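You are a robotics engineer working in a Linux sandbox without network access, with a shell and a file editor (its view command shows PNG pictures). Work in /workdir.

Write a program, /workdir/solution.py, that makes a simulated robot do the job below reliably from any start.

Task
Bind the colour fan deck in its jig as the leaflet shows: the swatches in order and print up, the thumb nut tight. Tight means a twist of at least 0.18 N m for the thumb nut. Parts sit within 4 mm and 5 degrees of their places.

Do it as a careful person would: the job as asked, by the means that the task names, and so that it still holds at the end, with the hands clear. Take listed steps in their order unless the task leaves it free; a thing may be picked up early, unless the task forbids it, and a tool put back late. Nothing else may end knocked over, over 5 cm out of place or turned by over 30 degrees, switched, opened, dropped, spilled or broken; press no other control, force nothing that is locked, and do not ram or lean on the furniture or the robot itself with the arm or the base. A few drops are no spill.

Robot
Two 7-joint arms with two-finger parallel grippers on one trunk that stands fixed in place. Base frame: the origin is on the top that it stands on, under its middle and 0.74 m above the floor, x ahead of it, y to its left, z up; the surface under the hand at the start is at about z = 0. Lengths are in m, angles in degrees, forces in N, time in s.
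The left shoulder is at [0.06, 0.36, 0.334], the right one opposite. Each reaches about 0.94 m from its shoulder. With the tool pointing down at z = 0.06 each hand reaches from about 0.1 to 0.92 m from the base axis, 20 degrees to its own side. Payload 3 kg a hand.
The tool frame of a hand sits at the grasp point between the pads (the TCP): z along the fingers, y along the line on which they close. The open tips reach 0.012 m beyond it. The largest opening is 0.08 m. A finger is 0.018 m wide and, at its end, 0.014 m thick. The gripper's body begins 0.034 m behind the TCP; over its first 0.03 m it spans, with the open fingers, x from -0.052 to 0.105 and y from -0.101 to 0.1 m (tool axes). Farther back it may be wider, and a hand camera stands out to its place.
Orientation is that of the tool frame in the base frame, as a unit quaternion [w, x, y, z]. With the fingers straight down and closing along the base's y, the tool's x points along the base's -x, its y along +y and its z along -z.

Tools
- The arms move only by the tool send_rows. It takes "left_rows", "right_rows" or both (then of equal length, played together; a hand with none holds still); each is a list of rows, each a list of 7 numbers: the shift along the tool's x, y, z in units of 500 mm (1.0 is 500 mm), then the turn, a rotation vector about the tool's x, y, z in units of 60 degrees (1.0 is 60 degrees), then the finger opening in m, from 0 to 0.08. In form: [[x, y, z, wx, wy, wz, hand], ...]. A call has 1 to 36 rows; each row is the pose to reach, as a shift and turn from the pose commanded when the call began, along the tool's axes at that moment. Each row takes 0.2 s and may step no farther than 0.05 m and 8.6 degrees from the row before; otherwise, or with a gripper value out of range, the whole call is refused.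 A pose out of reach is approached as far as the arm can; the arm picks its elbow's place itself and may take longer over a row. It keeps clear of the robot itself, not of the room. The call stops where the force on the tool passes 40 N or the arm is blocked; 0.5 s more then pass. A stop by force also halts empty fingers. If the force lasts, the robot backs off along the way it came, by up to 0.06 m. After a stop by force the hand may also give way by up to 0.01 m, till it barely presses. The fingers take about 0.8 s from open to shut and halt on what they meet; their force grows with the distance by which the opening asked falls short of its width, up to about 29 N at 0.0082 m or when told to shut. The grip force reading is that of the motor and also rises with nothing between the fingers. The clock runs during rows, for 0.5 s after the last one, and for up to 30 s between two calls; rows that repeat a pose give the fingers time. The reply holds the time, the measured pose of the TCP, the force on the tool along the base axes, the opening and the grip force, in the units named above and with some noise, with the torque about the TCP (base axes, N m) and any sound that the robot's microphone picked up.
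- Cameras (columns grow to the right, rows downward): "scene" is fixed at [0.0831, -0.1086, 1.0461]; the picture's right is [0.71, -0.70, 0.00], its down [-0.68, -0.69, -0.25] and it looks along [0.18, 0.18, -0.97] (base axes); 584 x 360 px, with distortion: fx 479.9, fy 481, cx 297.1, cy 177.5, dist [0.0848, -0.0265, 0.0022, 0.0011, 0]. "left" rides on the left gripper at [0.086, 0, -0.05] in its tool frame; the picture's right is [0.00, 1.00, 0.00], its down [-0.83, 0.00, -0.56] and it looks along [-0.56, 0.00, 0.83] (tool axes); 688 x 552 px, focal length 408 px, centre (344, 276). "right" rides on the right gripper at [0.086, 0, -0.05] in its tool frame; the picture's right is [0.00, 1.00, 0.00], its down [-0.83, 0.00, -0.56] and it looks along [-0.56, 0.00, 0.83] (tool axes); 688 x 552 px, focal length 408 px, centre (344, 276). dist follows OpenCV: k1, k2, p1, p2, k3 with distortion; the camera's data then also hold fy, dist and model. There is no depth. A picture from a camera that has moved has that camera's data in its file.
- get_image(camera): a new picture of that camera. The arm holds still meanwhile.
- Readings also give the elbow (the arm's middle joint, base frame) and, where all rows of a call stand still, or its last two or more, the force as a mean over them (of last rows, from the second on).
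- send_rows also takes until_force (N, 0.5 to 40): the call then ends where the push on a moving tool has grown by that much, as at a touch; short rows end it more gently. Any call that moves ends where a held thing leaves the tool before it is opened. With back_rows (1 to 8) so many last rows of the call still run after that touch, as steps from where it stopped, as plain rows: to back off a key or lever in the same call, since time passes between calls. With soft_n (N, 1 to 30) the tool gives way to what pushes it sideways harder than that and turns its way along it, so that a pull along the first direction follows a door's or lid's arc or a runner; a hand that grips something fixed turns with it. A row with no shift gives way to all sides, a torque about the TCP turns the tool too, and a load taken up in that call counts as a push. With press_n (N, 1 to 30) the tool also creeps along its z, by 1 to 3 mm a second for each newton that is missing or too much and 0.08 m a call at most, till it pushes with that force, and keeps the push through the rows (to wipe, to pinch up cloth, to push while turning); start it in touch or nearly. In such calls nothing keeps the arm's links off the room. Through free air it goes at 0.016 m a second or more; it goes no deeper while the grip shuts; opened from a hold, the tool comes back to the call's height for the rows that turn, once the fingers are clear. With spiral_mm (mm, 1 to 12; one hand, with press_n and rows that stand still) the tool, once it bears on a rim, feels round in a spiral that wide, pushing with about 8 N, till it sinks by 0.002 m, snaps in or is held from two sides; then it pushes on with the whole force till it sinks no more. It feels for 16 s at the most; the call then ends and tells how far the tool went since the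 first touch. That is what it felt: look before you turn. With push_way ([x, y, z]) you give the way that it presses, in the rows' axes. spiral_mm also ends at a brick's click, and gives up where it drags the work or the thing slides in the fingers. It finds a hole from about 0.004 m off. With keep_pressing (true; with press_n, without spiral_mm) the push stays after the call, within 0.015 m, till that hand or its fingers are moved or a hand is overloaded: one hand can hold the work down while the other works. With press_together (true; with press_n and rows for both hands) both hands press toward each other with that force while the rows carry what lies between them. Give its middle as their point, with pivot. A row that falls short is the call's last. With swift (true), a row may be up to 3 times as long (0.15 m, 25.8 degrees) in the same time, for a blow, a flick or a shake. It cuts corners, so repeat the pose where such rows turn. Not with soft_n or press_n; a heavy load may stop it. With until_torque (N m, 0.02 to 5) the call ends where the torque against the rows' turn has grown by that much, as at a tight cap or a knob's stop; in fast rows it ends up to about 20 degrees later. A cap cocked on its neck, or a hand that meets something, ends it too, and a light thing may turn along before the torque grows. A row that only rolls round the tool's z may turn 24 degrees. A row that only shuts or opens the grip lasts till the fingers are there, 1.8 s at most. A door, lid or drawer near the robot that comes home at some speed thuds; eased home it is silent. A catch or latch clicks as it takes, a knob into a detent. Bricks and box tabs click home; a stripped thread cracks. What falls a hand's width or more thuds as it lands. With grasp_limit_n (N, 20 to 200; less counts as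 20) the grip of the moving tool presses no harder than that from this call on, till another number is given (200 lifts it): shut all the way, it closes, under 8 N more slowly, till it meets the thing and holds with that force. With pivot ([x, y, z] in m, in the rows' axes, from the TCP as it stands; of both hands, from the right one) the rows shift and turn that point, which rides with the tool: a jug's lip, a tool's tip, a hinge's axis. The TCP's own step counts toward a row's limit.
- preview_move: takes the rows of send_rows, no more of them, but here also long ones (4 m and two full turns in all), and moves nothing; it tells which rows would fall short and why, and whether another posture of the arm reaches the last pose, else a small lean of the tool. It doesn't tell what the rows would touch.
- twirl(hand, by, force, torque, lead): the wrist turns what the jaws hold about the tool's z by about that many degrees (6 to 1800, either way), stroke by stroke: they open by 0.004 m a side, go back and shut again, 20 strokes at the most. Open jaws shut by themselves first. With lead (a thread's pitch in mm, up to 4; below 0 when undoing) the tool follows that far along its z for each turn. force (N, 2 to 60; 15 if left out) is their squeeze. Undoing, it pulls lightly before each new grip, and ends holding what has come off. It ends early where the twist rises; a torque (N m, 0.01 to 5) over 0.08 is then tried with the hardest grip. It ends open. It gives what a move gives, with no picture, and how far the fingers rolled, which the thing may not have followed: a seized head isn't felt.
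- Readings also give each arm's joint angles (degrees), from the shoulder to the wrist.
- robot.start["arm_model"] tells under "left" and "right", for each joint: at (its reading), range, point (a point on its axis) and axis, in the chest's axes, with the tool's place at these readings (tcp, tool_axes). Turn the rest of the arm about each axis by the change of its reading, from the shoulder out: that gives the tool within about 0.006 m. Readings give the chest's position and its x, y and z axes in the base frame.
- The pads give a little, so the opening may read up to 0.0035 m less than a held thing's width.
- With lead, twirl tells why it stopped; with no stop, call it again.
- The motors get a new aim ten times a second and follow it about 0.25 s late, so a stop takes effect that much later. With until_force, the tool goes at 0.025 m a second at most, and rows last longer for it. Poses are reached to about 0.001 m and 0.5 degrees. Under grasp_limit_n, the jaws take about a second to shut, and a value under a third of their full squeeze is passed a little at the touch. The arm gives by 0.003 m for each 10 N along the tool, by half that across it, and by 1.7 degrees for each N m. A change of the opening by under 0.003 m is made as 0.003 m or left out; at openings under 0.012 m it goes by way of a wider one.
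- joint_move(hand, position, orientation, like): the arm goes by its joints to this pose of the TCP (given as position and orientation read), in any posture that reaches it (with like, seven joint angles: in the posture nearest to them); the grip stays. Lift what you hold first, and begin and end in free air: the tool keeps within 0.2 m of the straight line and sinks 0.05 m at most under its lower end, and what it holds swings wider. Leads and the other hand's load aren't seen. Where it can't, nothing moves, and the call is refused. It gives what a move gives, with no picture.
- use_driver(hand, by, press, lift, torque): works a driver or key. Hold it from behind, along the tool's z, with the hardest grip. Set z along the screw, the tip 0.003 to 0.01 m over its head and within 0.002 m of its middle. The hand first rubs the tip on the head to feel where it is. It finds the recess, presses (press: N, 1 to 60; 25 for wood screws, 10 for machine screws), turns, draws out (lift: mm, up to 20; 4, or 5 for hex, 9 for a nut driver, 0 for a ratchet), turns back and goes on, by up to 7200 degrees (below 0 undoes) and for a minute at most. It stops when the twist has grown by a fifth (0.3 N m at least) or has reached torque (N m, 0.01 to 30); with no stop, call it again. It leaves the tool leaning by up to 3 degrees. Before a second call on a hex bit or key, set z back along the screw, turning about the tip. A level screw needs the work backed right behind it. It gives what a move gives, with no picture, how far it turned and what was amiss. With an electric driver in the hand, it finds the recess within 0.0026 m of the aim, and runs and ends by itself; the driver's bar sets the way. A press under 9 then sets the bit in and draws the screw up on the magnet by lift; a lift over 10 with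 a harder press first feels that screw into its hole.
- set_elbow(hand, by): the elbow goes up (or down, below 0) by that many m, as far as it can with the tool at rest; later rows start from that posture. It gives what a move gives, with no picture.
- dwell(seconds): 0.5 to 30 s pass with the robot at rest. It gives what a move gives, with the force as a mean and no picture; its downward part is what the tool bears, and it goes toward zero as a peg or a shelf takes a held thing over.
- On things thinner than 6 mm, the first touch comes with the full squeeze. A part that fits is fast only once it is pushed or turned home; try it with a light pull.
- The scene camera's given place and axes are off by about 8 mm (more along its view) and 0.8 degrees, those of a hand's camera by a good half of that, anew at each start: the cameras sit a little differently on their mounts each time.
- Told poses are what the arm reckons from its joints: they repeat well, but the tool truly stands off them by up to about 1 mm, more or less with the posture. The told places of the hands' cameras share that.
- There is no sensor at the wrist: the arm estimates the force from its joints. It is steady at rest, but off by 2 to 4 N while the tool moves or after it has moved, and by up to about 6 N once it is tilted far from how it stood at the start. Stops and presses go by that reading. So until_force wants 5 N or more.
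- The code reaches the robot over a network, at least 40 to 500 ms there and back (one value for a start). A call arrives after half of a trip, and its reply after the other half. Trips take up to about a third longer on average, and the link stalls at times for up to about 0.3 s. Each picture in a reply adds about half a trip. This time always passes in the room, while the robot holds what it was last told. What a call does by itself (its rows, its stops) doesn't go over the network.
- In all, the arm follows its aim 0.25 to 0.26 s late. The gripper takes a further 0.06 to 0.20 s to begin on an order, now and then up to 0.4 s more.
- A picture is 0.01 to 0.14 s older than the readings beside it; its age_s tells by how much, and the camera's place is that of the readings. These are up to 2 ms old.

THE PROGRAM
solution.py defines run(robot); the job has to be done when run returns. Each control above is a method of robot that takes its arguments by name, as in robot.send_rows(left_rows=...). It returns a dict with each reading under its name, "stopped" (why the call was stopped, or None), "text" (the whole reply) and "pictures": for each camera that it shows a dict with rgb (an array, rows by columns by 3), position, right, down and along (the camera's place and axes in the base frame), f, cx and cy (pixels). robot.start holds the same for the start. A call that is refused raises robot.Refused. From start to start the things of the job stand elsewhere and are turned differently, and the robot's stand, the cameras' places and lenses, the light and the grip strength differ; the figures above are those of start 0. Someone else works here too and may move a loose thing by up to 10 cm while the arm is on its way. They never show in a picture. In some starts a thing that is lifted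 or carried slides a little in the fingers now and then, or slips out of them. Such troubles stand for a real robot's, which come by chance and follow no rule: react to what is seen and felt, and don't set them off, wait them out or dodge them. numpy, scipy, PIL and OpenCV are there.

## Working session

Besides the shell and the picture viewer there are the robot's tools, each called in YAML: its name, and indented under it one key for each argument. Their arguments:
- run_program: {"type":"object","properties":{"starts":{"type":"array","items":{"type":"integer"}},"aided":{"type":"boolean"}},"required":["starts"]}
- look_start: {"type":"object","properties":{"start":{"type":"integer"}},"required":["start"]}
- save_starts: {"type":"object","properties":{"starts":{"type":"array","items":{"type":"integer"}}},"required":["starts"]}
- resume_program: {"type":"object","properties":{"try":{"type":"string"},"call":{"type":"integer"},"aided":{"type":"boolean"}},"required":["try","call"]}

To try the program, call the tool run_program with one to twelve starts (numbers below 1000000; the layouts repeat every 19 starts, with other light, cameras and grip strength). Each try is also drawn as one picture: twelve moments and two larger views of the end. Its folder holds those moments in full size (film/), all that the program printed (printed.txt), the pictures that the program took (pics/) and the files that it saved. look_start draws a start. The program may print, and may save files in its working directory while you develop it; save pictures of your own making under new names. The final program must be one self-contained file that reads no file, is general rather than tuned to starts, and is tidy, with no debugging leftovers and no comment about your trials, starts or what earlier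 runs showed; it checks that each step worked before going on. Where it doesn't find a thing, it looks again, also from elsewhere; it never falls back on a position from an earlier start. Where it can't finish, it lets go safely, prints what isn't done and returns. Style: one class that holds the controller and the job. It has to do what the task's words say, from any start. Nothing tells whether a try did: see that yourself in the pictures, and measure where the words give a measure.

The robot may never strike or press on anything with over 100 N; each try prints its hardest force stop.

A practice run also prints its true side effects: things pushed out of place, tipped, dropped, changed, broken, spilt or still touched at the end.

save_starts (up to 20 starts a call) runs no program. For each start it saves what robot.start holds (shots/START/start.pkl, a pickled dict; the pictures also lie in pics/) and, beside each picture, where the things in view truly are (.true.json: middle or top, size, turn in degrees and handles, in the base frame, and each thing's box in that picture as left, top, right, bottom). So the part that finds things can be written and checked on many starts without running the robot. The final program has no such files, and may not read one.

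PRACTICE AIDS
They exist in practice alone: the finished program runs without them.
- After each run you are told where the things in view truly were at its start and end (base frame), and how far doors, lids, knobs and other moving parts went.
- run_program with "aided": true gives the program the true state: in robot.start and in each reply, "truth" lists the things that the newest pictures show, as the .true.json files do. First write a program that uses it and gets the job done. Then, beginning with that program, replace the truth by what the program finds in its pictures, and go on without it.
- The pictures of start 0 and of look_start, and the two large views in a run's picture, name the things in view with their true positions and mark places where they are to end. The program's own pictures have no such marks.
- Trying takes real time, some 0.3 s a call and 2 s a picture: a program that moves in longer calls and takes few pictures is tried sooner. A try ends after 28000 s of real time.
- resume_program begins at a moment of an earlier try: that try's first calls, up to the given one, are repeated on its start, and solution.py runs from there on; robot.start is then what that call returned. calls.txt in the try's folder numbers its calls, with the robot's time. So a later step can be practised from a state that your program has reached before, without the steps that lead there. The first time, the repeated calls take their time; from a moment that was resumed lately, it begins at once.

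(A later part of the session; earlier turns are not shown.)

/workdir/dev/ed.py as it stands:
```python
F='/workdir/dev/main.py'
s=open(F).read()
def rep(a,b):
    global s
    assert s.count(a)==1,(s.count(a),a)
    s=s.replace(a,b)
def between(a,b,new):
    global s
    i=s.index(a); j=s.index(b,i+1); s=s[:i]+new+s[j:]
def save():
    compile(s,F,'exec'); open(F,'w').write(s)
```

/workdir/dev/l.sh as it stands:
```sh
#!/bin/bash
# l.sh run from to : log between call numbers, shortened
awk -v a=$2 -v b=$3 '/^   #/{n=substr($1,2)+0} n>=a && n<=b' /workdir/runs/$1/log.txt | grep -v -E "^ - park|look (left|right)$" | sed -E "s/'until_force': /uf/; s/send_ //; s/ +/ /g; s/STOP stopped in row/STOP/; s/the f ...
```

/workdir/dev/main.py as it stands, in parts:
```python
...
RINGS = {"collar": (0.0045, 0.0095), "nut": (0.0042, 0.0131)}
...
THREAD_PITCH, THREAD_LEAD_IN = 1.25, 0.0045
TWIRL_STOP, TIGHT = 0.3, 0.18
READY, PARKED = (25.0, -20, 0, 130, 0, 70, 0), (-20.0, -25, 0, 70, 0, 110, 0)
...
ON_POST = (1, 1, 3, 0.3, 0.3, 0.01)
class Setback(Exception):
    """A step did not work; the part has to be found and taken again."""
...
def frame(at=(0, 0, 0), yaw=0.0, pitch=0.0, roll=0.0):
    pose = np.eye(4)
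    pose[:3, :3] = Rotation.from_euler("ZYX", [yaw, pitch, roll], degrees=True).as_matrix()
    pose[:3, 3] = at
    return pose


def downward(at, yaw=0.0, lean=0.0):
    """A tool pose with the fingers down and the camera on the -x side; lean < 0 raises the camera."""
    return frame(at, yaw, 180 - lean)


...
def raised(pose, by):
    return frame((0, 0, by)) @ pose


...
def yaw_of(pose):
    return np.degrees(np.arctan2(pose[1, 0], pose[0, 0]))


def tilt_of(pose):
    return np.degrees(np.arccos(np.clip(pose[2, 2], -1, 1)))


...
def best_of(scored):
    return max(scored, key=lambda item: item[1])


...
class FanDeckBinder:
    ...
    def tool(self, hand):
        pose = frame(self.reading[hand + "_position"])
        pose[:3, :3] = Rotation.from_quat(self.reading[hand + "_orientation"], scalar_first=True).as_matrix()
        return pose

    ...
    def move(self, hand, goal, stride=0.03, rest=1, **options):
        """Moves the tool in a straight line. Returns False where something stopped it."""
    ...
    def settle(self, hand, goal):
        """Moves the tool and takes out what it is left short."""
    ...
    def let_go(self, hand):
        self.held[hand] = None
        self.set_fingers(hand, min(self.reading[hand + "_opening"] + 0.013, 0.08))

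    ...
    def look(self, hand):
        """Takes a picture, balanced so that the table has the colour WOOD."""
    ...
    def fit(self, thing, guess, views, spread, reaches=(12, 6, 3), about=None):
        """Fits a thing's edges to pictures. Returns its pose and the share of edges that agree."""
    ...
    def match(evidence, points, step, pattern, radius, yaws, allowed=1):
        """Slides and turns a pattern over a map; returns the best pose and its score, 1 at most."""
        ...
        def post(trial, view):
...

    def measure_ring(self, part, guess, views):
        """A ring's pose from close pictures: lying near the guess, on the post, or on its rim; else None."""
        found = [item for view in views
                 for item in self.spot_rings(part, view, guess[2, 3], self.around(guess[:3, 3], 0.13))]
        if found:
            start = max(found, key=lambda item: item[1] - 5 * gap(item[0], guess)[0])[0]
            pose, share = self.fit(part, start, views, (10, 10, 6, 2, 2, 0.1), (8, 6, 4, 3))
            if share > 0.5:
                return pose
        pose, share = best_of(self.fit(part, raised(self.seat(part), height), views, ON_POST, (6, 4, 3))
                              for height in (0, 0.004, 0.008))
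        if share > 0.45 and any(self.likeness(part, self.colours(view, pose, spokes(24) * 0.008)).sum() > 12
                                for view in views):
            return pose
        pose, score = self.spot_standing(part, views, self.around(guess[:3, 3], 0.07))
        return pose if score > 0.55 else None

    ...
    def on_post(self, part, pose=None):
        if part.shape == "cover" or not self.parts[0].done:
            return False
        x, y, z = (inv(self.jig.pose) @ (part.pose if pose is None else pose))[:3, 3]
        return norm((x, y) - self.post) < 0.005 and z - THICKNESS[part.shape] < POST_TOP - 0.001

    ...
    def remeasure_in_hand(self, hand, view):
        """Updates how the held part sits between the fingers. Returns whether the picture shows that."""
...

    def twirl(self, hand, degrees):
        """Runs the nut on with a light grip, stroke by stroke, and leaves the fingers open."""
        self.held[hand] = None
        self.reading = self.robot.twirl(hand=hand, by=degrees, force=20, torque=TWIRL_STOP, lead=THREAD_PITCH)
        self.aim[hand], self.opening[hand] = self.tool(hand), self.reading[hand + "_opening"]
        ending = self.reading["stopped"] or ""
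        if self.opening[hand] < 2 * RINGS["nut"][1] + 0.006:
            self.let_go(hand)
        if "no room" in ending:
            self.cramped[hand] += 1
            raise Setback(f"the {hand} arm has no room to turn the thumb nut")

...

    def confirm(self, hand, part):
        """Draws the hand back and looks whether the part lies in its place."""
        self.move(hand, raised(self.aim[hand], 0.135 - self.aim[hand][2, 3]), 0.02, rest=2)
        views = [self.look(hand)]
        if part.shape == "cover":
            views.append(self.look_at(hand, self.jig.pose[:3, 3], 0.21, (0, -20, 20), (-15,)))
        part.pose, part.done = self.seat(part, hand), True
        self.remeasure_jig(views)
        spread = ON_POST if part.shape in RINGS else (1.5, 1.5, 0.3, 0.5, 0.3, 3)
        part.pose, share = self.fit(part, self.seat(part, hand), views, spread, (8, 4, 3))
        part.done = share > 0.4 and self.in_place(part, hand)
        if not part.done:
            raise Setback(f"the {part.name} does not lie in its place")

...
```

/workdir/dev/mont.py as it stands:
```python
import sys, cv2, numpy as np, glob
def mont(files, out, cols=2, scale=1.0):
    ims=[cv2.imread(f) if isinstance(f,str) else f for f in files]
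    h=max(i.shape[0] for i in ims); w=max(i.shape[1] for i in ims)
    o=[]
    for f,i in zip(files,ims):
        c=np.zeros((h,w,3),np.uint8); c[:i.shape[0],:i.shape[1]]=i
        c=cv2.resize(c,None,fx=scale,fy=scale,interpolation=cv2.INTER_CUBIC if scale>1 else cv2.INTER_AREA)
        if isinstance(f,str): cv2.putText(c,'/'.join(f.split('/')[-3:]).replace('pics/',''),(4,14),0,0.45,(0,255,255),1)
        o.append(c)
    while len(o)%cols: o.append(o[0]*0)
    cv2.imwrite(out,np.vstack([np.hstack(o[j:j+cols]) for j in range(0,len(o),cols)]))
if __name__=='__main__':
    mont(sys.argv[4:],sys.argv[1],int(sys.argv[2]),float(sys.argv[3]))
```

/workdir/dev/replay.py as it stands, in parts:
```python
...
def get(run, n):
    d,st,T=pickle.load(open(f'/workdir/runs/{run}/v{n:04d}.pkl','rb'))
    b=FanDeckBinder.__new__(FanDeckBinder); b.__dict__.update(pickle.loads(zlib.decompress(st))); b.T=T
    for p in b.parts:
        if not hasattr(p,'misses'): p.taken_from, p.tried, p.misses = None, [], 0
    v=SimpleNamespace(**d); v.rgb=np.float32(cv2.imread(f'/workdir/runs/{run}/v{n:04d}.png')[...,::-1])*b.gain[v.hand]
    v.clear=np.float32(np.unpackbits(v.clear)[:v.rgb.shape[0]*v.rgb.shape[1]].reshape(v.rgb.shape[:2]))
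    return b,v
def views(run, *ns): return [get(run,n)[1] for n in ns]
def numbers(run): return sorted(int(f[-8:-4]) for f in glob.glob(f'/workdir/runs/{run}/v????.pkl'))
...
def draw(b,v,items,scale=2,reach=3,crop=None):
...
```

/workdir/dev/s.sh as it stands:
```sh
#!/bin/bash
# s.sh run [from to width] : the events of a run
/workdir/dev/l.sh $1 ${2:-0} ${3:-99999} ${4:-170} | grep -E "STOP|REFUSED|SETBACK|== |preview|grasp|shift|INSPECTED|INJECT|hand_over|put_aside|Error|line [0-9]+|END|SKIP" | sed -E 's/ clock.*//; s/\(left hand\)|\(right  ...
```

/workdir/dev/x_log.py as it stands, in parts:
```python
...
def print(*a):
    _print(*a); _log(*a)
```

View /tmp/a.png

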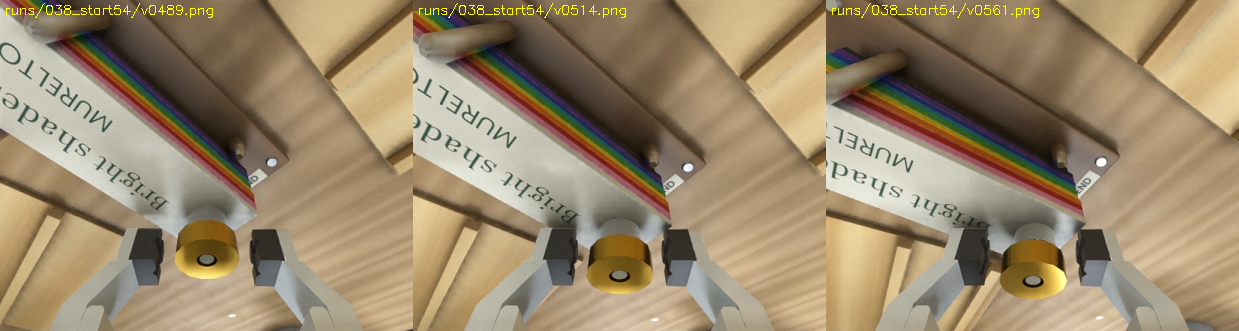

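```bash
cd /workdir/dev; python3 - <<'E'
from replay import *
import re
rows=[]
for r in [f'038_start{s}' for s in (38,41,44,47,48,49,50,51,54,55,56)]+[f'032_start{s}' for s in (20,21,23,24,27,33,34)]:
    L=open(f'../runs/{r}/log.txt').read().split('\n'); ns=set(numbers(r)); k=0
    for l in L:
        m=re.match(r'\s+#(\d+) \d+s twirl',l)
        if m and int(m[1])+1 in ns and k<6:
            k+=1
            b,v=get(r,int(m[1])+1); nut=b.parts[-1]; t=np.array(b.T['thumb nut']['centre'])+(0,0,.0065)
            seat=b.seat(nut,v.hand)
            g=frame((*seat[:2,3],np.clip(v.tool[2,3]-.001,seat[2,3],1)))
            res=[b.fit(nut,raised(g,dz),[v],ON_POST,re_) for dz in (0,-.002,.002) for re_ in ((8,4,3),)]
            p,s=best_of(res)
            p0,s0=b.fit(nut,frame((v.tool@nut.in_hand)[:3,3]),[v],ON_POST,(20,10,5,3))
            rows.append((*((p[:3,3]-t)*1000),s,*((p0[:3,3]-t)*1000),s0,*((seat[:2,3]-t[:2])*1000)))
            if s<0.75 or s0<0.7 or abs(p[:3,3]-t).max()>.0022: print(r,v.n,np.round(rows[-1],2))
rows=np.array(rows); print(len(rows)); print(rows.mean(0)); print(rows.std(0)); print(abs(rows).max(0))
E
```

```text
038_start41 543 [ 0.93  0.4   0.71  0.62  0.76  0.49  0.62  0.62  0.67 -0.45]
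038_start44 562 [-0.52 -1.61  1.2   0.66 -0.61 -1.41  1.07  0.66 -0.63 -0.89]
038_start47 452 [ 0.35 -1.55  0.39  0.69  0.03 -1.39  0.17  0.67 -0.16 -1.48]
038_start47 455 [-1.58 -2.42  0.41  0.86 -1.49 -2.13  0.23  0.84 -1.16 -1.48]
038_start47 480 [ 0.38 -1.83  0.52  0.53  0.52 -1.97  0.64  0.53 -0.16 -1.48]
038_start47 577 [-0.35 -1.46  0.26  0.61 -0.35 -1.46  0.26  0.61 -1.16 -1.48]
038_start50 469 [ 0.13 -0.8   0.61  0.56 -0.88 -0.04 -0.03  0.55 -0.16 -1.18]
038_start51 450 [ 0.51 -0.25  1.27  0.41  0.7  -0.49  1.46  0.41 -0.23 -0.17]
038_start51 475 [ 0.03  0.06  1.03  0.53 -0.05  0.22  0.91  0.53 -1.23 -0.17]
038_start51 500 [ 0.1  -0.02  1.02  0.56 -0.04  0.26  0.82  0.56 -1.23 -0.17]
038_start51 525 [ 0.25  0.12  0.87  0.58  0.06  0.49  0.6   0.58 -1.23 -0.17]
038_start54 461 [ 1.91 -0.15  1.44  0.66  1.22  0.16  0.9   0.64  1.9  -1.27]
038_start54 489 [ 2.15 -1.04  1.2   0.47  2.56 -1.7  -5.19  0.22  1.9  -1.27]
038_start54 514 [ 1.86 -0.96  1.21  0.69  2.57 -3.22 -5.95  0.    0.9  -1.27]
038_start54 561 [ 2.03 -0.86  1.2   0.59  3.93 -3.81 -5.83  0.38  0.9  -1.27]
038_start55 498 [-1.13 -0.18  8.58  0.   -0.34  2.79  2.05  0.97 -1.13 -0.18]
032_start34 604 [1.61 3.04 0.59 0.84 1.54 3.4  0.81 0.84 0.27 1.7 ]
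72
[-0.292 -0.193  1.093  0.818 -0.34  -0.122  0.709  0.813  0.017 -0.571]
[1.123 1.201 0.968 0.17  1.24  1.398 1.398 0.187 0.859 0.899]
[2.188 3.038 8.577 1.    3.929 3.806 5.953 1.    1.901 1.889]
```

```bash
cd /workdir/dev; python3 - <<'E'
from ed import *
rep("TWIRL_STOP, TIGHT = 0.3, 0.18","PROOF_TWIST, SNUG_TWIST, LAST_TWIST = 0.25, 0.3, 0.38")
between("    def twirl(self","    def confirm(self",'''    def twirl(self, hand, degrees, torque, squeeze):
        """Turns the nut on and leaves the fingers open. Returns whether its twist rose to that torque."""
        self.held[hand] = None
        self.reading = self.robot.twirl(hand=hand, by=degrees, force=squeeze, torque=torque, lead=THREAD_PITCH)
        self.aim[hand], self.opening[hand] = self.tool(hand), self.reading[hand + "_opening"]
        ending = self.reading["stopped"] or ""
        if self.opening[hand] < 2 * RINGS["nut"][1] + 0.006:
            self.let_go(hand)
        if "no room" in ending:
            self.cramped[hand] += 1
            raise Setback(f"the {hand} arm has no room to turn the thumb nut")
        return "rose to the torque" in ending

    def centre_on(self, hand, nut):
        """Sets the open hand upright around the nut on the post. Returns how many mm the nut has yet to go."""
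        seat = self.seat(nut, hand)
        nut.pose, share = self.fit_on_post(nut, [self.look(hand)])
        if share < 0.4:
            nut.pose = raised(seat, np.clip((self.tool(hand) - seat)[2, 3] - 0.002, 0, 0.008))
        self.settle(hand, downward(nut.pose[:3, 3], yaw_of(self.aim[hand]) + 180))
        return 1000 * (nut.pose - seat)[2, 3]

    def tighten(self, hand):
        """Runs the nut down the thread until it bears on the collar and withstands the proof twist."""
        nut = self.held[hand]
        self.move(hand, raised(self.aim[hand], -0.002), 0.001, until_force=6)
        left = 1000 * (nut.pose - self.seat(nut))[2, 3]
        if tilt_of(self.aim[hand]) < 178:
            self.let_go(hand)
            left = self.centre_on(hand, nut)
        for _ in range(10):
            self.twirl(hand, int(np.clip(360 * left / THREAD_PITCH, 240, 1080)), SNUG_TWIST, 20)
            left = self.centre_on(hand, nut)
            if left < 2 and self.twirl(hand, 30, PROOF_TWIST, 60):
                self.twirl(hand, 60, LAST_TWIST, 60)
                return
        raise Setback("the thumb nut does not get tight")

''')
rep('''    def measure_ring(self''','''    def fit_on_post(self, part, views):
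        """A ring's pose on the post, at or a little above its place, and the share of edges that agree."""
        seat = self.seat(part, views[0].hand)
        fits = [self.fit(part, raised(seat, mm / 1000), views, ON_POST, (8, 4, 3)) for mm in range(0, 11, 2)]
        return best_of((pose, share * (self.on_post(part, pose) and (pose - seat)[2, 3] > -0.002))
                       for pose, share in fits)

    def measure_ring(self''')
rep('''        pose, share = best_of(self.fit(part, raised(self.seat(part), height), views, ON_POST, (6, 4, 3))
                              for height in (0, 0.004, 0.008))
''','''        pose, share = self.fit_on_post(part, views)
''')
save()
E
python3 - <<'E'
from replay import *
import re
rows=[]
for r in [f'038_start{s}' for s in (38,41,44,47,48,49,50,51,54,55,56)]+[f'032_start{s}' for s in (20,21,23,24,27,33,34)]:
    L=open(f'../runs/{r}/log.txt').read().split('\n'); ns=set(numbers(r)); k=0
    for l in L:
        m=re.match(r'\s+#(\d+) \d+s twirl',l)
        if m and int(m[1])+1 in ns and k<6:
            k+=1
            b,v=get(r,int(m[1])+1); nut=b.parts[-1]; t=np.array(b.T['thumb nut']['centre'])+(0,0,.0067)
            p,s=b.fit_on_post(nut,[v])
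            rows.append((*((p[:3,3]-t)*1000),s))
            if s<0.55 or abs(p[:3,3]-t).max()>.0022: print(r,v.n,np.round(rows[-1],2))
rows=np.array(rows); print(len(rows)); print(rows.mean(0)); print(rows.std(0)); print(abs(rows).max(0))
E
./l.sh 038_start55 465 500 150 | grep -E "fit|twirl" | cut -c1-150
for s in 38 41 44 49 55 56; do echo "--- $s"; ./s.sh 038_start$s 0 520 150 | grep -B4 -E "SETBACK" | grep -v twirl | head -32; done
```

```text
038_start47 455 [-1.57 -2.4   0.2   0.86]
038_start47 480 [ 0.38 -1.83  0.32  0.53]
038_start51 450 [ 0.49 -0.24  1.06  0.41]
038_start51 475 [0.06 0.02 0.85 0.53]
038_start54 489 [ 2.14 -1.04  1.    0.47]
032_start34 604 [1.62 2.98 0.35 0.84]
72
[-0.281 -0.165  0.783  0.83 ]
[1.106 1.218 0.391 0.14 ]
[2.185 2.976 1.508 1.   ]
 fit spacer collar v[465, 468] [288.9 -131.0 66.4 | -0.2 -0.0 0.0] share 0.67 moved 1.4 mm 0.0 deg T [-0.1 -0. -0.1]
 fit spacer collar v[465, 468] [288.9 -131.0 66.6 | -0.2 -0.0 0.0] share 0.66 moved 4.6 mm 0.0 deg T [-0.1 0. 0.1]
 fit spacer collar v[465, 468] [287.9 -129.9 69.7 | -0.2 -0.0 -0.0] share 0.53 moved 5.3 mm 0.0 deg T [-1.1 1.1 3.2]
 fit thumb nut v[475] [499.1 -403.3 14.9 | -0.0 -1.9 -0.0] share 1.00 moved 2.3 mm 0.2 deg T [-0.7 1.7 1.4]
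 fit thumb nut v[477] [499.0 -402.4 15.0 | -0.0 -1.4 0.0] share 0.92 moved 0.9 mm 0.5 deg T [-0.8 2.6 1.5]
 fit thumb nut v[475, 477] [499.0 -404.0 13.6 | -0.0 -1.5 -0.6] share 0.93 moved 1.5 mm 0.7 deg T [-0.8 0.9 0.1]
 fit thumb nut v[481] [499.2 -402.6 14.2 | -0.0 -1.0 -0.5] share 0.81 moved 1.5 mm 0.5 deg T [-0.7 2.3 0.7]
 fit thumb nut v[475, 477, 481] [499.1 -404.2 13.3 | -0.0 -0.9 -1.0] share 0.86 moved 0.4 mm 0.7 deg T [-0.8 0.7 -0.2]
 fit thumb nut v[490] [285.6 -132.1 112.0 | 119.7 -0.8 -0.6] share 0.88 moved 1.3 mm 0.9 deg T [-0.4 -0.9 0.5]
 fit jig v[490] [334.8 -130.0 0.0 | 0.1 -0.0 -0.0] share 0.79 moved 0.5 mm 0.1 deg 
 fit jig v[490] [334.8 -130.0 0.0 | 0.1 -0.0 -0.0] share 0.79 moved 0.5 mm 0.1 deg 
 fit thumb nut v[492] [286.2 -129.9 98.7 | 119.8 -0.3 0.1] share 0.88 moved 0.3 mm 0.4 deg T [-0.8 -0.9 1.2]
 fit jig v[492] [334.6 -129.8 0.0 | 0.2 -0.0 -0.0] share 0.82 moved 0.3 mm 0.1 deg 
 fit jig v[492] [334.6 -129.8 0.0 | 0.2 -0.0 -0.0] share 0.83 moved 0.3 mm 0.1 deg 
 fit thumb nut v[495] [286.6 -130.2 88.1 | 119.8 -0.3 -0.4] share 0.88 moved 0.0 mm 0.2 deg T [-1.3 -0.2 0.6]
 #497 931s twirl r {'by': 1080, 'force': 20, 'torque': 0.3, 'lead': 1.25} at [ 287.9 -127.9 92.9] F [1.4, 0.4, -2.0] op 0.0384 g 0 
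 fit thumb nut v[498] [287.7 -127.2 85.6 | 0.0 -0.0 -0.0] share 0.97 moved 3.3 mm 0.0 deg T [-0.3 2.8 2.1]
--- 38
 grasp ('right', '[0.0 0.0 4.5 | 180.0 0.0 180.0]', 'crowd 0.0', 'direct')
== install thumb nut call 380
 INSPECTED thumb nut [464.3 -284.1 18.1 | -0.0 -1.8 0.2] view 386
 grasp ('left', '[0.0 0.0 0.5 | 45.0 0.0 180.0]', 'crowd 0.0', 'direct')
SETBACK in grip the thumb nut is no longer where it was
--- 41
== install spacer collar call 358
 INSPECTED spacer collar [466.2 -45.2 9.4 | 0.0 -0.3 -0.1] view 367
 grasp ('left', '[0.0 0.0 4.5 | -165.0 0.0 -180.0]', 'crowd 0.0', 'direct')
 #383 616s joint l at [ 337.6 -115.2 116.9] F [1.8, -1.3, 0.8] STOP stopped : the held thing left the tool
SETBACK in bring_over the spacer collar is not between the fingers
--
== install thumb nut call 444
 INSPECTED thumb nut [447.6 -390.6 18.3 | -0.0 -1.6 0.5] view 453
 grasp ('right', '[0.0 0.0 0.5 | 105.0 0.0 180.0]', 'crowd 1.3', 'direct')
 #461 740s r {uf8} at [ 446.8 -390.2 27. ] F [-0.3, 1.5, 1.2] STOP 4 : FORCE
SETBACK in grip something is in the way beside the thumb nut
--- 44
 INSPECTED spacer collar [272.9 -170.8 15.0 | 0.0 -0.0 -0.1] view 391
 INSPECTED front cover [287.9 20.8 58.0 | 0.1 -0.5 0.9] view 400
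 grasp ('left', '[0.0 0.0 4.5 | -45.0 0.0 180.0]', 'crowd 0.0', 'direct')
 #416 802s joint l at [ 287.3 -102.5 121. ] F [-2.2, 1.1, -0.5] STOP stopped : the held thing left the tool
SETBACK in bring_over the spacer collar is not between the fingers
 INSPECTED spacer collar [288.8 -103.9 14.6 | 0.0 -0.1 -0.1] view 426
 INSPECTED front cover [288.0 20.7 57.8 | 0.1 -0.5 0.6] view 435
 grasp ('right', '[0.0 0.0 6.1 | 165.0 -18.0 180.0]', 'crowd 0.0', 'direct')
SETBACK in grip the spacer collar is no longer where it was
--- 49
== install back cover call 68
 INSPECTED back cover [133.4 -2.4 4.2 | -87.3 -0.0 -0.0] view 74
 grasp ('left', '[0.0 0.0 50.0 | 60.0 0.0 180.0]', 'crowd 0.0', 'direct')
 #95 155s l {uf9} at [287.4 -76.7 105.3] F [0.6, -1.7, -0.2] STOP 9 : FORCE
SETBACK in lower the back cover sits askew in the fingers
--
 grasp ('right', '[42.0 0.0 5.0 | 180.0 0.0 180.0]', 'crowd 0.0', 'direct')
== install red call 309
 grasp ('left', '[42.0 0.0 5.0 | 180.0 0.0 180.0]', 'crowd 0.0', 'direct')
 #326 493s l at [ 263.7 -350.9 116.6] F [-0.1, -0.1, -0.1] STOP 4 : the held thing left the tool
SETBACK in lift the red is not between the fingers
--
 grasp ('left', '[42.0 0.0 5.0 | 180.0 0.0 180.0]', 'crowd 0.0', 'direct')
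== install pink call 373
 grasp ('right', '[42.0 0.0 5.0 | 180.0 0.0 180.0]', 'crowd 0.0', 'direct')
 #389 593s joint r at [257.8 62. 118.7] F [-0.3, 1.0, -0.1] STOP stopped : the held thing left the tool
SETBACK in bring_over the pink is not between the fingers
--- 55
== install back cover call 87
 INSPECTED back cover [321.0 -64.6 4.0 | 7.3 0.0 -0.0] view 93
 grasp ('left', '[0.0 0.0 50.0 | 180.0 0.0 180.0]', 'crowd 0.0', 'direct')
SETBACK in lower the back cover sits askew in the fingers
--
 grasp ('left', '[0.0 0.0 4.5 | -45.0 0.0 180.0]', 'crowd 0.0', 'direct')
== install thumb nut call 433
 INSPECTED thumb nut [578.7 -427.0 13.5 | 0.0 -1.3 -0.2] view 443
 grasp ('right', '[0.0 0.0 0.5 | -120.0 0.0 -180.0]', 'crowd 0.0', 'direct')
SETBACK in grip the thumb nut is no longer where it was
--- 56
== install blue call 140
 grasp ('left', '[42.0 0.0 5.0 | 180.0 0.0 180.0]', 'crowd 0.0', 'direct')
== install teal call 170
 grasp ('right', '[34.0 0.0 6.0 | 180.0 10.0 180.0]', 'crowd 0.0', 'direct')
SETBACK in lower the teal sits askew in the fingers
```

```bash
cd /workdir/dev; f() { ./l.sh $1 $2 $3 150 | grep -v "fit jig" | awk '/^ fit/{k=$4; if(k==last){c++} else {c=0}; last=k; if(c>1) next} {print}' | sed -E 's/ F \[.*op/ op/'; }; f 032_start20 88 109; echo; f 038_start49 85 100; echo; f 038_start55 101 113
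```

```text
 fit back cover v[88] [91.8 -75.0 4.4 | -30.5 0.1 -0.0] share 0.68 moved 1.1 mm 0.6 deg T [ 0.7 -1.2 -28.7]
 fit back cover v[83, 85, 88] [92.0 -74.2 4.2 | -31.0 0.1 0.0] share 0.53 moved 0.4 mm 0.2 deg T [ 0.7 -0.7 -28.8]
 #89 160s l at [ 92.4 -74.1 56.5] op 0.0066 g 30 
 - lift left call 89
 #90 162s l at [ 93. -73.8 76.2] op 0.0066 g 30 
 #91 163s l at [ 92.6 -73.7 164.9] op 0.0066 g 30 
 - bring_over left call 91
 #92 166s joint l at [ 237.1 -129. 164.2] op 0.0066 g 30 
 #94 167s l at [ 237.9 -129.7 164.3] op 0.0066 g 30 
 - lower left call 94
 fit back cover v[95] [238.1 -129.2 111.6 | -0.1 -0.3 0.0] share 0.81 moved 2.5 mm 0.3 deg T [ 0.6 -0.3 -29.2]
 fit back cover v[95] [235.6 -127.0 109.6 | 0.7 0.6 -0.4] share 0.70 moved 6.1 mm 1.3 deg T [ -1.9 2.5 -31.9]
 in hand [16.1 0.4 49.7 | -32.4 17.4 169.2]
 #96 170s l at [ 240.4 -130.6 129.2] op 0.0066 g 30 
 fit back cover v[97] [237.1 -127.2 74.6 | 0.3 0.5 -0.1] share 0.86 moved 4.7 mm 0.8 deg T [ -2.4 3. -31.8]
 in hand [13.2 -0.5 53.3 | -32.6 16.7 168.9]
 #98 171s l at [ 242.3 -133.6 128.7] op 0.0066 g 30 
 #99 174s l {uf6} at [ 242.4 -133.7 119.8] op 0.0066 g 30 
 #100 177s l {uf9} at [ 242.3 -134. 83.2] op 0.0066 g 30 STOP 15 (left hand): FORCE
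 fit back cover v[101] [238.4 -130.6 27.8 | 1.8 -0.3 -0.3] share 0.79 moved 1.3 mm 1.9 deg T [ -3.1 2.9 -31.9]
 fit back cover v[101] [238.4 -130.6 27.8 | 1.8 -0.3 -0.3] share 0.79 moved 1.3 mm 1.9 deg T [ -3.1 2.9 -31.9]
 in hand [12.3 -0.1 54.2 | -34.6 16.7 168.0]
 #102 182s l at [ 242. -133.5 131.4] op 0.0066 g 30 
 fit back cover v[103] [237.8 -130.1 75.6 | 1.9 -0.3 -0.1] share 0.85 moved 0.3 mm 0.2 deg T [ -3.7 2.5 -32.2]
 fit back cover v[103] [237.8 -130.0 75.6 | 1.9 -0.3 -0.1] share 0.85 moved 0.3 mm 0.2 deg T [ -3.8 2.5 -32.2]
 in hand [12.1 -0.1 54.4 | -34.7 16.6 168.1]
 #104 184s l at [ 245.3 -135.8 128.9] op 0.0066 g 30 
 #105 186s l {uf6} at [ 245.1 -135.8 120.8] op 0.0066 g 30 
 #106 190s l {uf9} at [ 243.9 -136.1 79.3] op 0.0066 g 30 STOP 16 (left hand): FORCE
 fit back cover v[107] [239.4 -130.7 23.0 | -1.4 1.1 0.9] share 0.14 moved 1.6 mm 2.2 deg T [ -7.2 0.1 -55.9]
 fit back cover v[107] [242.8 -132.9 22.9 | 2.9 -3.2 -0.7] share 0.15 moved 3.4 mm 4.2 deg T [ -3.8 1.5 -52.5]
 in hand [37.5 2.7 34.8 | -48.9 43.8 136.9]
 #108 196s l at [ 243.8 -136.3 131.7] op 0.0066 g 30 
 fit back cover v[109] [263.5 -151.1 85.4 | 5.7 -29.0 -25.0] share 0.60 moved 0.7 mm 0.6 deg T [ 11.8 -14.8 -22.2]
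 fit back cover v[109] [261.5 -147.9 84.1 | 10.0 -25.2 -20.2] share 0.85 moved 4.6 mm 9.1 deg T [ 10.7 -8. -26.3]
 in hand [34.4 1.0 37.7 | -52.5 38.5 141.6]
SETBACK in lower the back cover sits askew in the fingers
Trying again: the back cover sits askew in the fingers.
 - put_aside left call 109
 - bring_over left call 109

 #85 141s l at [130.9 -2.9 74.3] op 0.0076 g 42 
 #86 142s l at [130.9 -2.9 162.1] op 0.0076 g 42 
 - bring_over left call 86
 #87 145s joint l at [288.6 -80. 161.9] op 0.0076 g 42 
 #89 146s l at [288.3 -80.1 162.1] op 0.0076 g 42 
 - lower left call 89
 fit back cover v[90] [286.8 -82.1 107.4 | -0.5 0.3 1.3] share 0.95 moved 5.7 mm 1.4 deg T [ -2.7 -4.4 -32.8]
 in hand [-2.9 0.7 54.6 | 60.1 -0.4 -178.3]
 #91 148s l at [287.6 -75.3 131.6] op 0.0076 g 42 
 fit back cover v[92] [286.3 -79.0 76.6 | 0.1 -0.1 -0.1] share 0.92 moved 0.7 mm 0.4 deg T [ -2.2 -4.9 -33.3]
 in hand [-3.4 0.7 55.2 | 60.0 -0.3 -178.6]
 #93 150s l at [287.7 -75.4 129.2] op 0.0076 g 42 
 #94 152s l {uf6} at [287.3 -75.5 120.4] op 0.0076 g 42 
 #95 155s l {uf9} at [287.4 -76.7 105.3] op 0.0076 g 41 STOP 9 (left hand): FORCE
 fit back cover v[96] [292.6 -71.9 50.5 | -5.0 -7.4 11.0] share 0.67 moved 10.4 mm 13.5 deg T [ 0.9 -0.6 -33.4]
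 fit back cover v[96] [292.8 -72.4 49.8 | -5.2 -7.2 10.4] share 0.95 moved 10.0 mm 13.1 deg T [ 1. -1.3 -34.2]
 in hand [6.6 2.0 55.4 | 65.3 6.0 -168.2]
 #97 158s l at [287.6 -75. 131. ] op 0.0076 g 42 
 fit back cover v[98] [291.6 -70.2 75.3 | -5.2 -6.1 10.7] share 0.91 moved 1.2 mm 0.6 deg T [ -0.2 -1.1 -34.7]
 in hand [6.1 1.1 56.1 | 65.3 5.4 -168.1]
SETBACK in lower the back cover sits askew in the fingers
Trying again: the back cover sits askew in the fingers.
 - put_aside left call 98
 - bring_over left call 98
 #99 160s l at [287.4 -75.5 168.3] op 0.0076 g 42 
 #100 162s joint l at [ 210. -195.8 168.2] op 0.0076 g 42 

 #101 180s l {uf8} at [322.2 -64.1 53.8] op 0.0297 g 0 
 fit back cover v[102] [323.3 -64.1 3.7 | 7.2 0.4 -0.0] share 0.88 moved 1.2 mm 0.1 deg T [ 2.5 -0.1 -29.6]
 fit back cover v[97, 99, 102] [322.6 -64.3 3.9 | 7.2 0.5 0.0] share 0.84 moved 0.5 mm 0.2 deg T [ 1.7 -0.3 -29.5]
 #103 182s l at [322.3 -64.1 53.7] op 0.0076 g 21 
 - lift left call 103
 #104 184s l at [322.7 -64.2 74.1] op 0.0062 g 20 
 #105 186s l at [322.8 -64.4 164.1] op 0.0062 g 21 
 - bring_over left call 105
 #106 188s joint l at [ 287.6 -129.9 161.5] op 0.0062 g 21 
 #108 190s l at [ 287.5 -129.9 161.5] op 0.0062 g 21 
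 - lower left call 108
 fit back cover v[109] [287.3 -129.0 112.2 | 2.9 1.0 0.7] share 0.31 moved 1.5 mm 3.2 deg T [17.7 2.4 2.3]
 fit back cover v[109] [288.0 -130.2 111.6 | -0.1 -0.0 0.1] share 0.00 moved 0.0 mm 0.0 deg T [18.5 -1.3 2.6]
 in hand [-0.4 -0.0 49.9 | -180.0 -0.4 -179.8]
SETBACK in lower the back cover sits askew in the fingers
Trying again: the back cover sits askew in the fingers.
 - put_aside left call 109
 - bring_over left call 109
 #110 194s joint l at [385.4 35.5 161.9] op 0.0064 g 21 
 POSTURE differs [ 8. 0. -8. -0. 0. 0. -0.] [ 45. 2. -0. 145. -0. 32. 62.]
 #112 195s l at [385.6 35. 161.7] op 0.0064 g 21 
 fit back cover v[113] [385.6 35.3 111.9 | 15.9 -1.4 0.6] share 0.29 moved 0.4 mm 1.5 deg T [33.3 18.4 13. ]
 fit back cover v[113] [380.9 37.2 111.7 | 28.5 4.2 2.5] share 0.19 moved 5.4 mm 12.9 deg T [24.3 29.8 8.2]
 in hand [-0.4 -0.0 49.9 | -180.0 -0.4 -179.8]
```

```bash
cd /workdir/dev; python3 - <<'E'
from replay import *
ims=[]
for r,n in (('038_start49',90),('032_start20',97),('038_start55',109)):
    b,v=get(r,n); c=b.parts[0]; b.remeasure_in_hand(v.hand,v)
    ims.append(cv2.resize(draw(b,v,[(c,c.pose)],2),None,fx=.46,fy=.46,interpolation=cv2.INTER_AREA)); print(b.T['back cover'])
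cv2.imwrite('/tmp/a.png',np.hstack(ims))
E
```

```text
{'name': 'back cover', 'centre': [0.337, -0.078, 0.138], 'size': [0.04, 0.125, 0.061], 'yaw': -90.0, 'tilt': 0, 'foot_top_z': [0.108, 0.169]}
{'name': 'back cover', 'centre': [0.287, -0.13, 0.104], 'size': [0.04, 0.125, 0.061], 'yaw': -90.0, 'tilt': 0, 'foot_top_z': [0.073, 0.135]}
{'name': 'back cover', 'centre': [0.317, -0.129, 0.107], 'size': [0.04, 0.125, 0.061], 'yaw': -89.0, 'tilt': 23, 'foot_top_z': [0.055, 0.16]}
```

View /tmp/a.png

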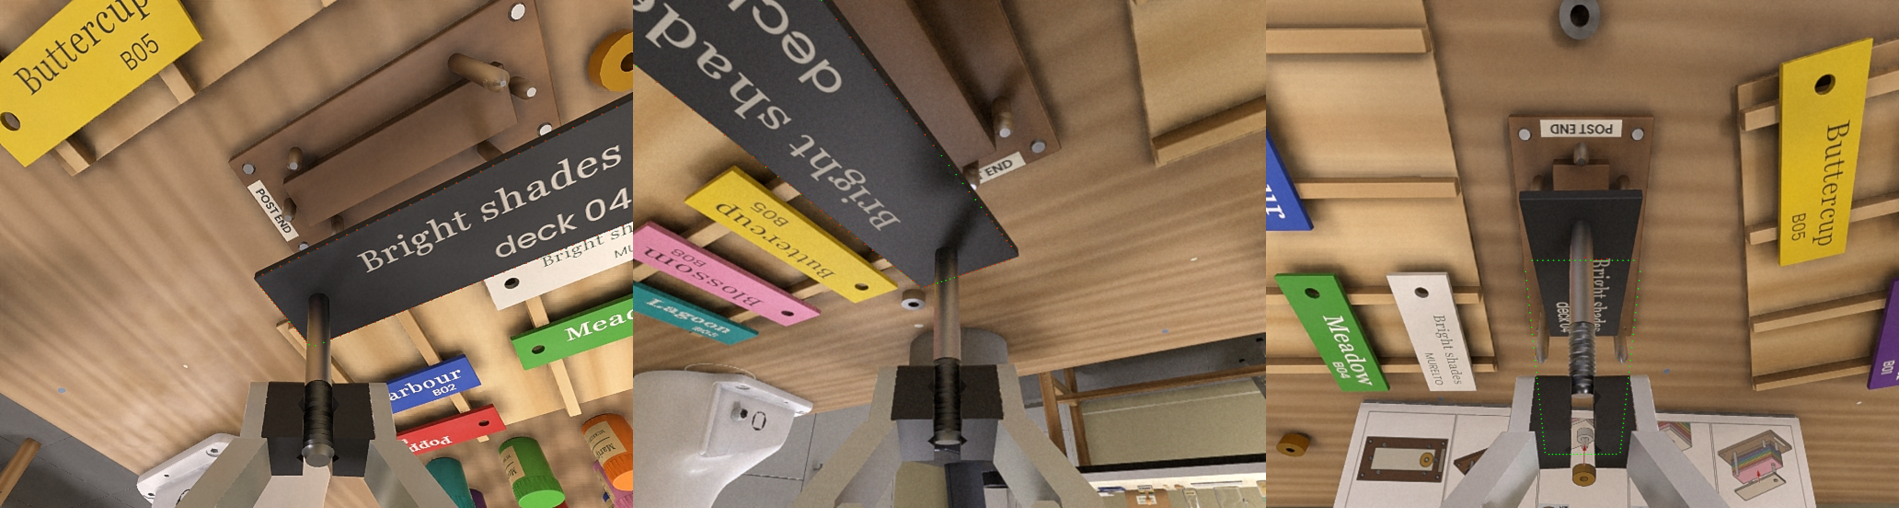

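```bash
cd /workdir; ls; ls dev; wc dev/main.py
```

```text
dev
pics
runs
shots
solution.py
start0
base.py
build.py
ed.py
fix0r.npy
hooks.py
l.sh
log.sh
main.py
main_v1.py
main_v2.py
main_v3.py
mont.py
offline.py
reach.pkl
replay.py
s.sh
show.sh
t.py
t_clut.py
t_crowd.py
t_front.py
t_grasp.py
t_hand.py
t_jig.py
t_print.py
t_reach.py
t_reach2.py
t_survey.py
truth.pkl
util.py
v.sh
vis.py
x_body.py
x_fault.py
x_flip.py
x_log.py
x_nut.py
x_nut2.py
x_one.py
x_r2.py
x_reach.py
x_rim.py
x_spiral.py
x_sweep.py
x_torque.py
x_touch.py
 1736 10929 93856 dev/main.py
```

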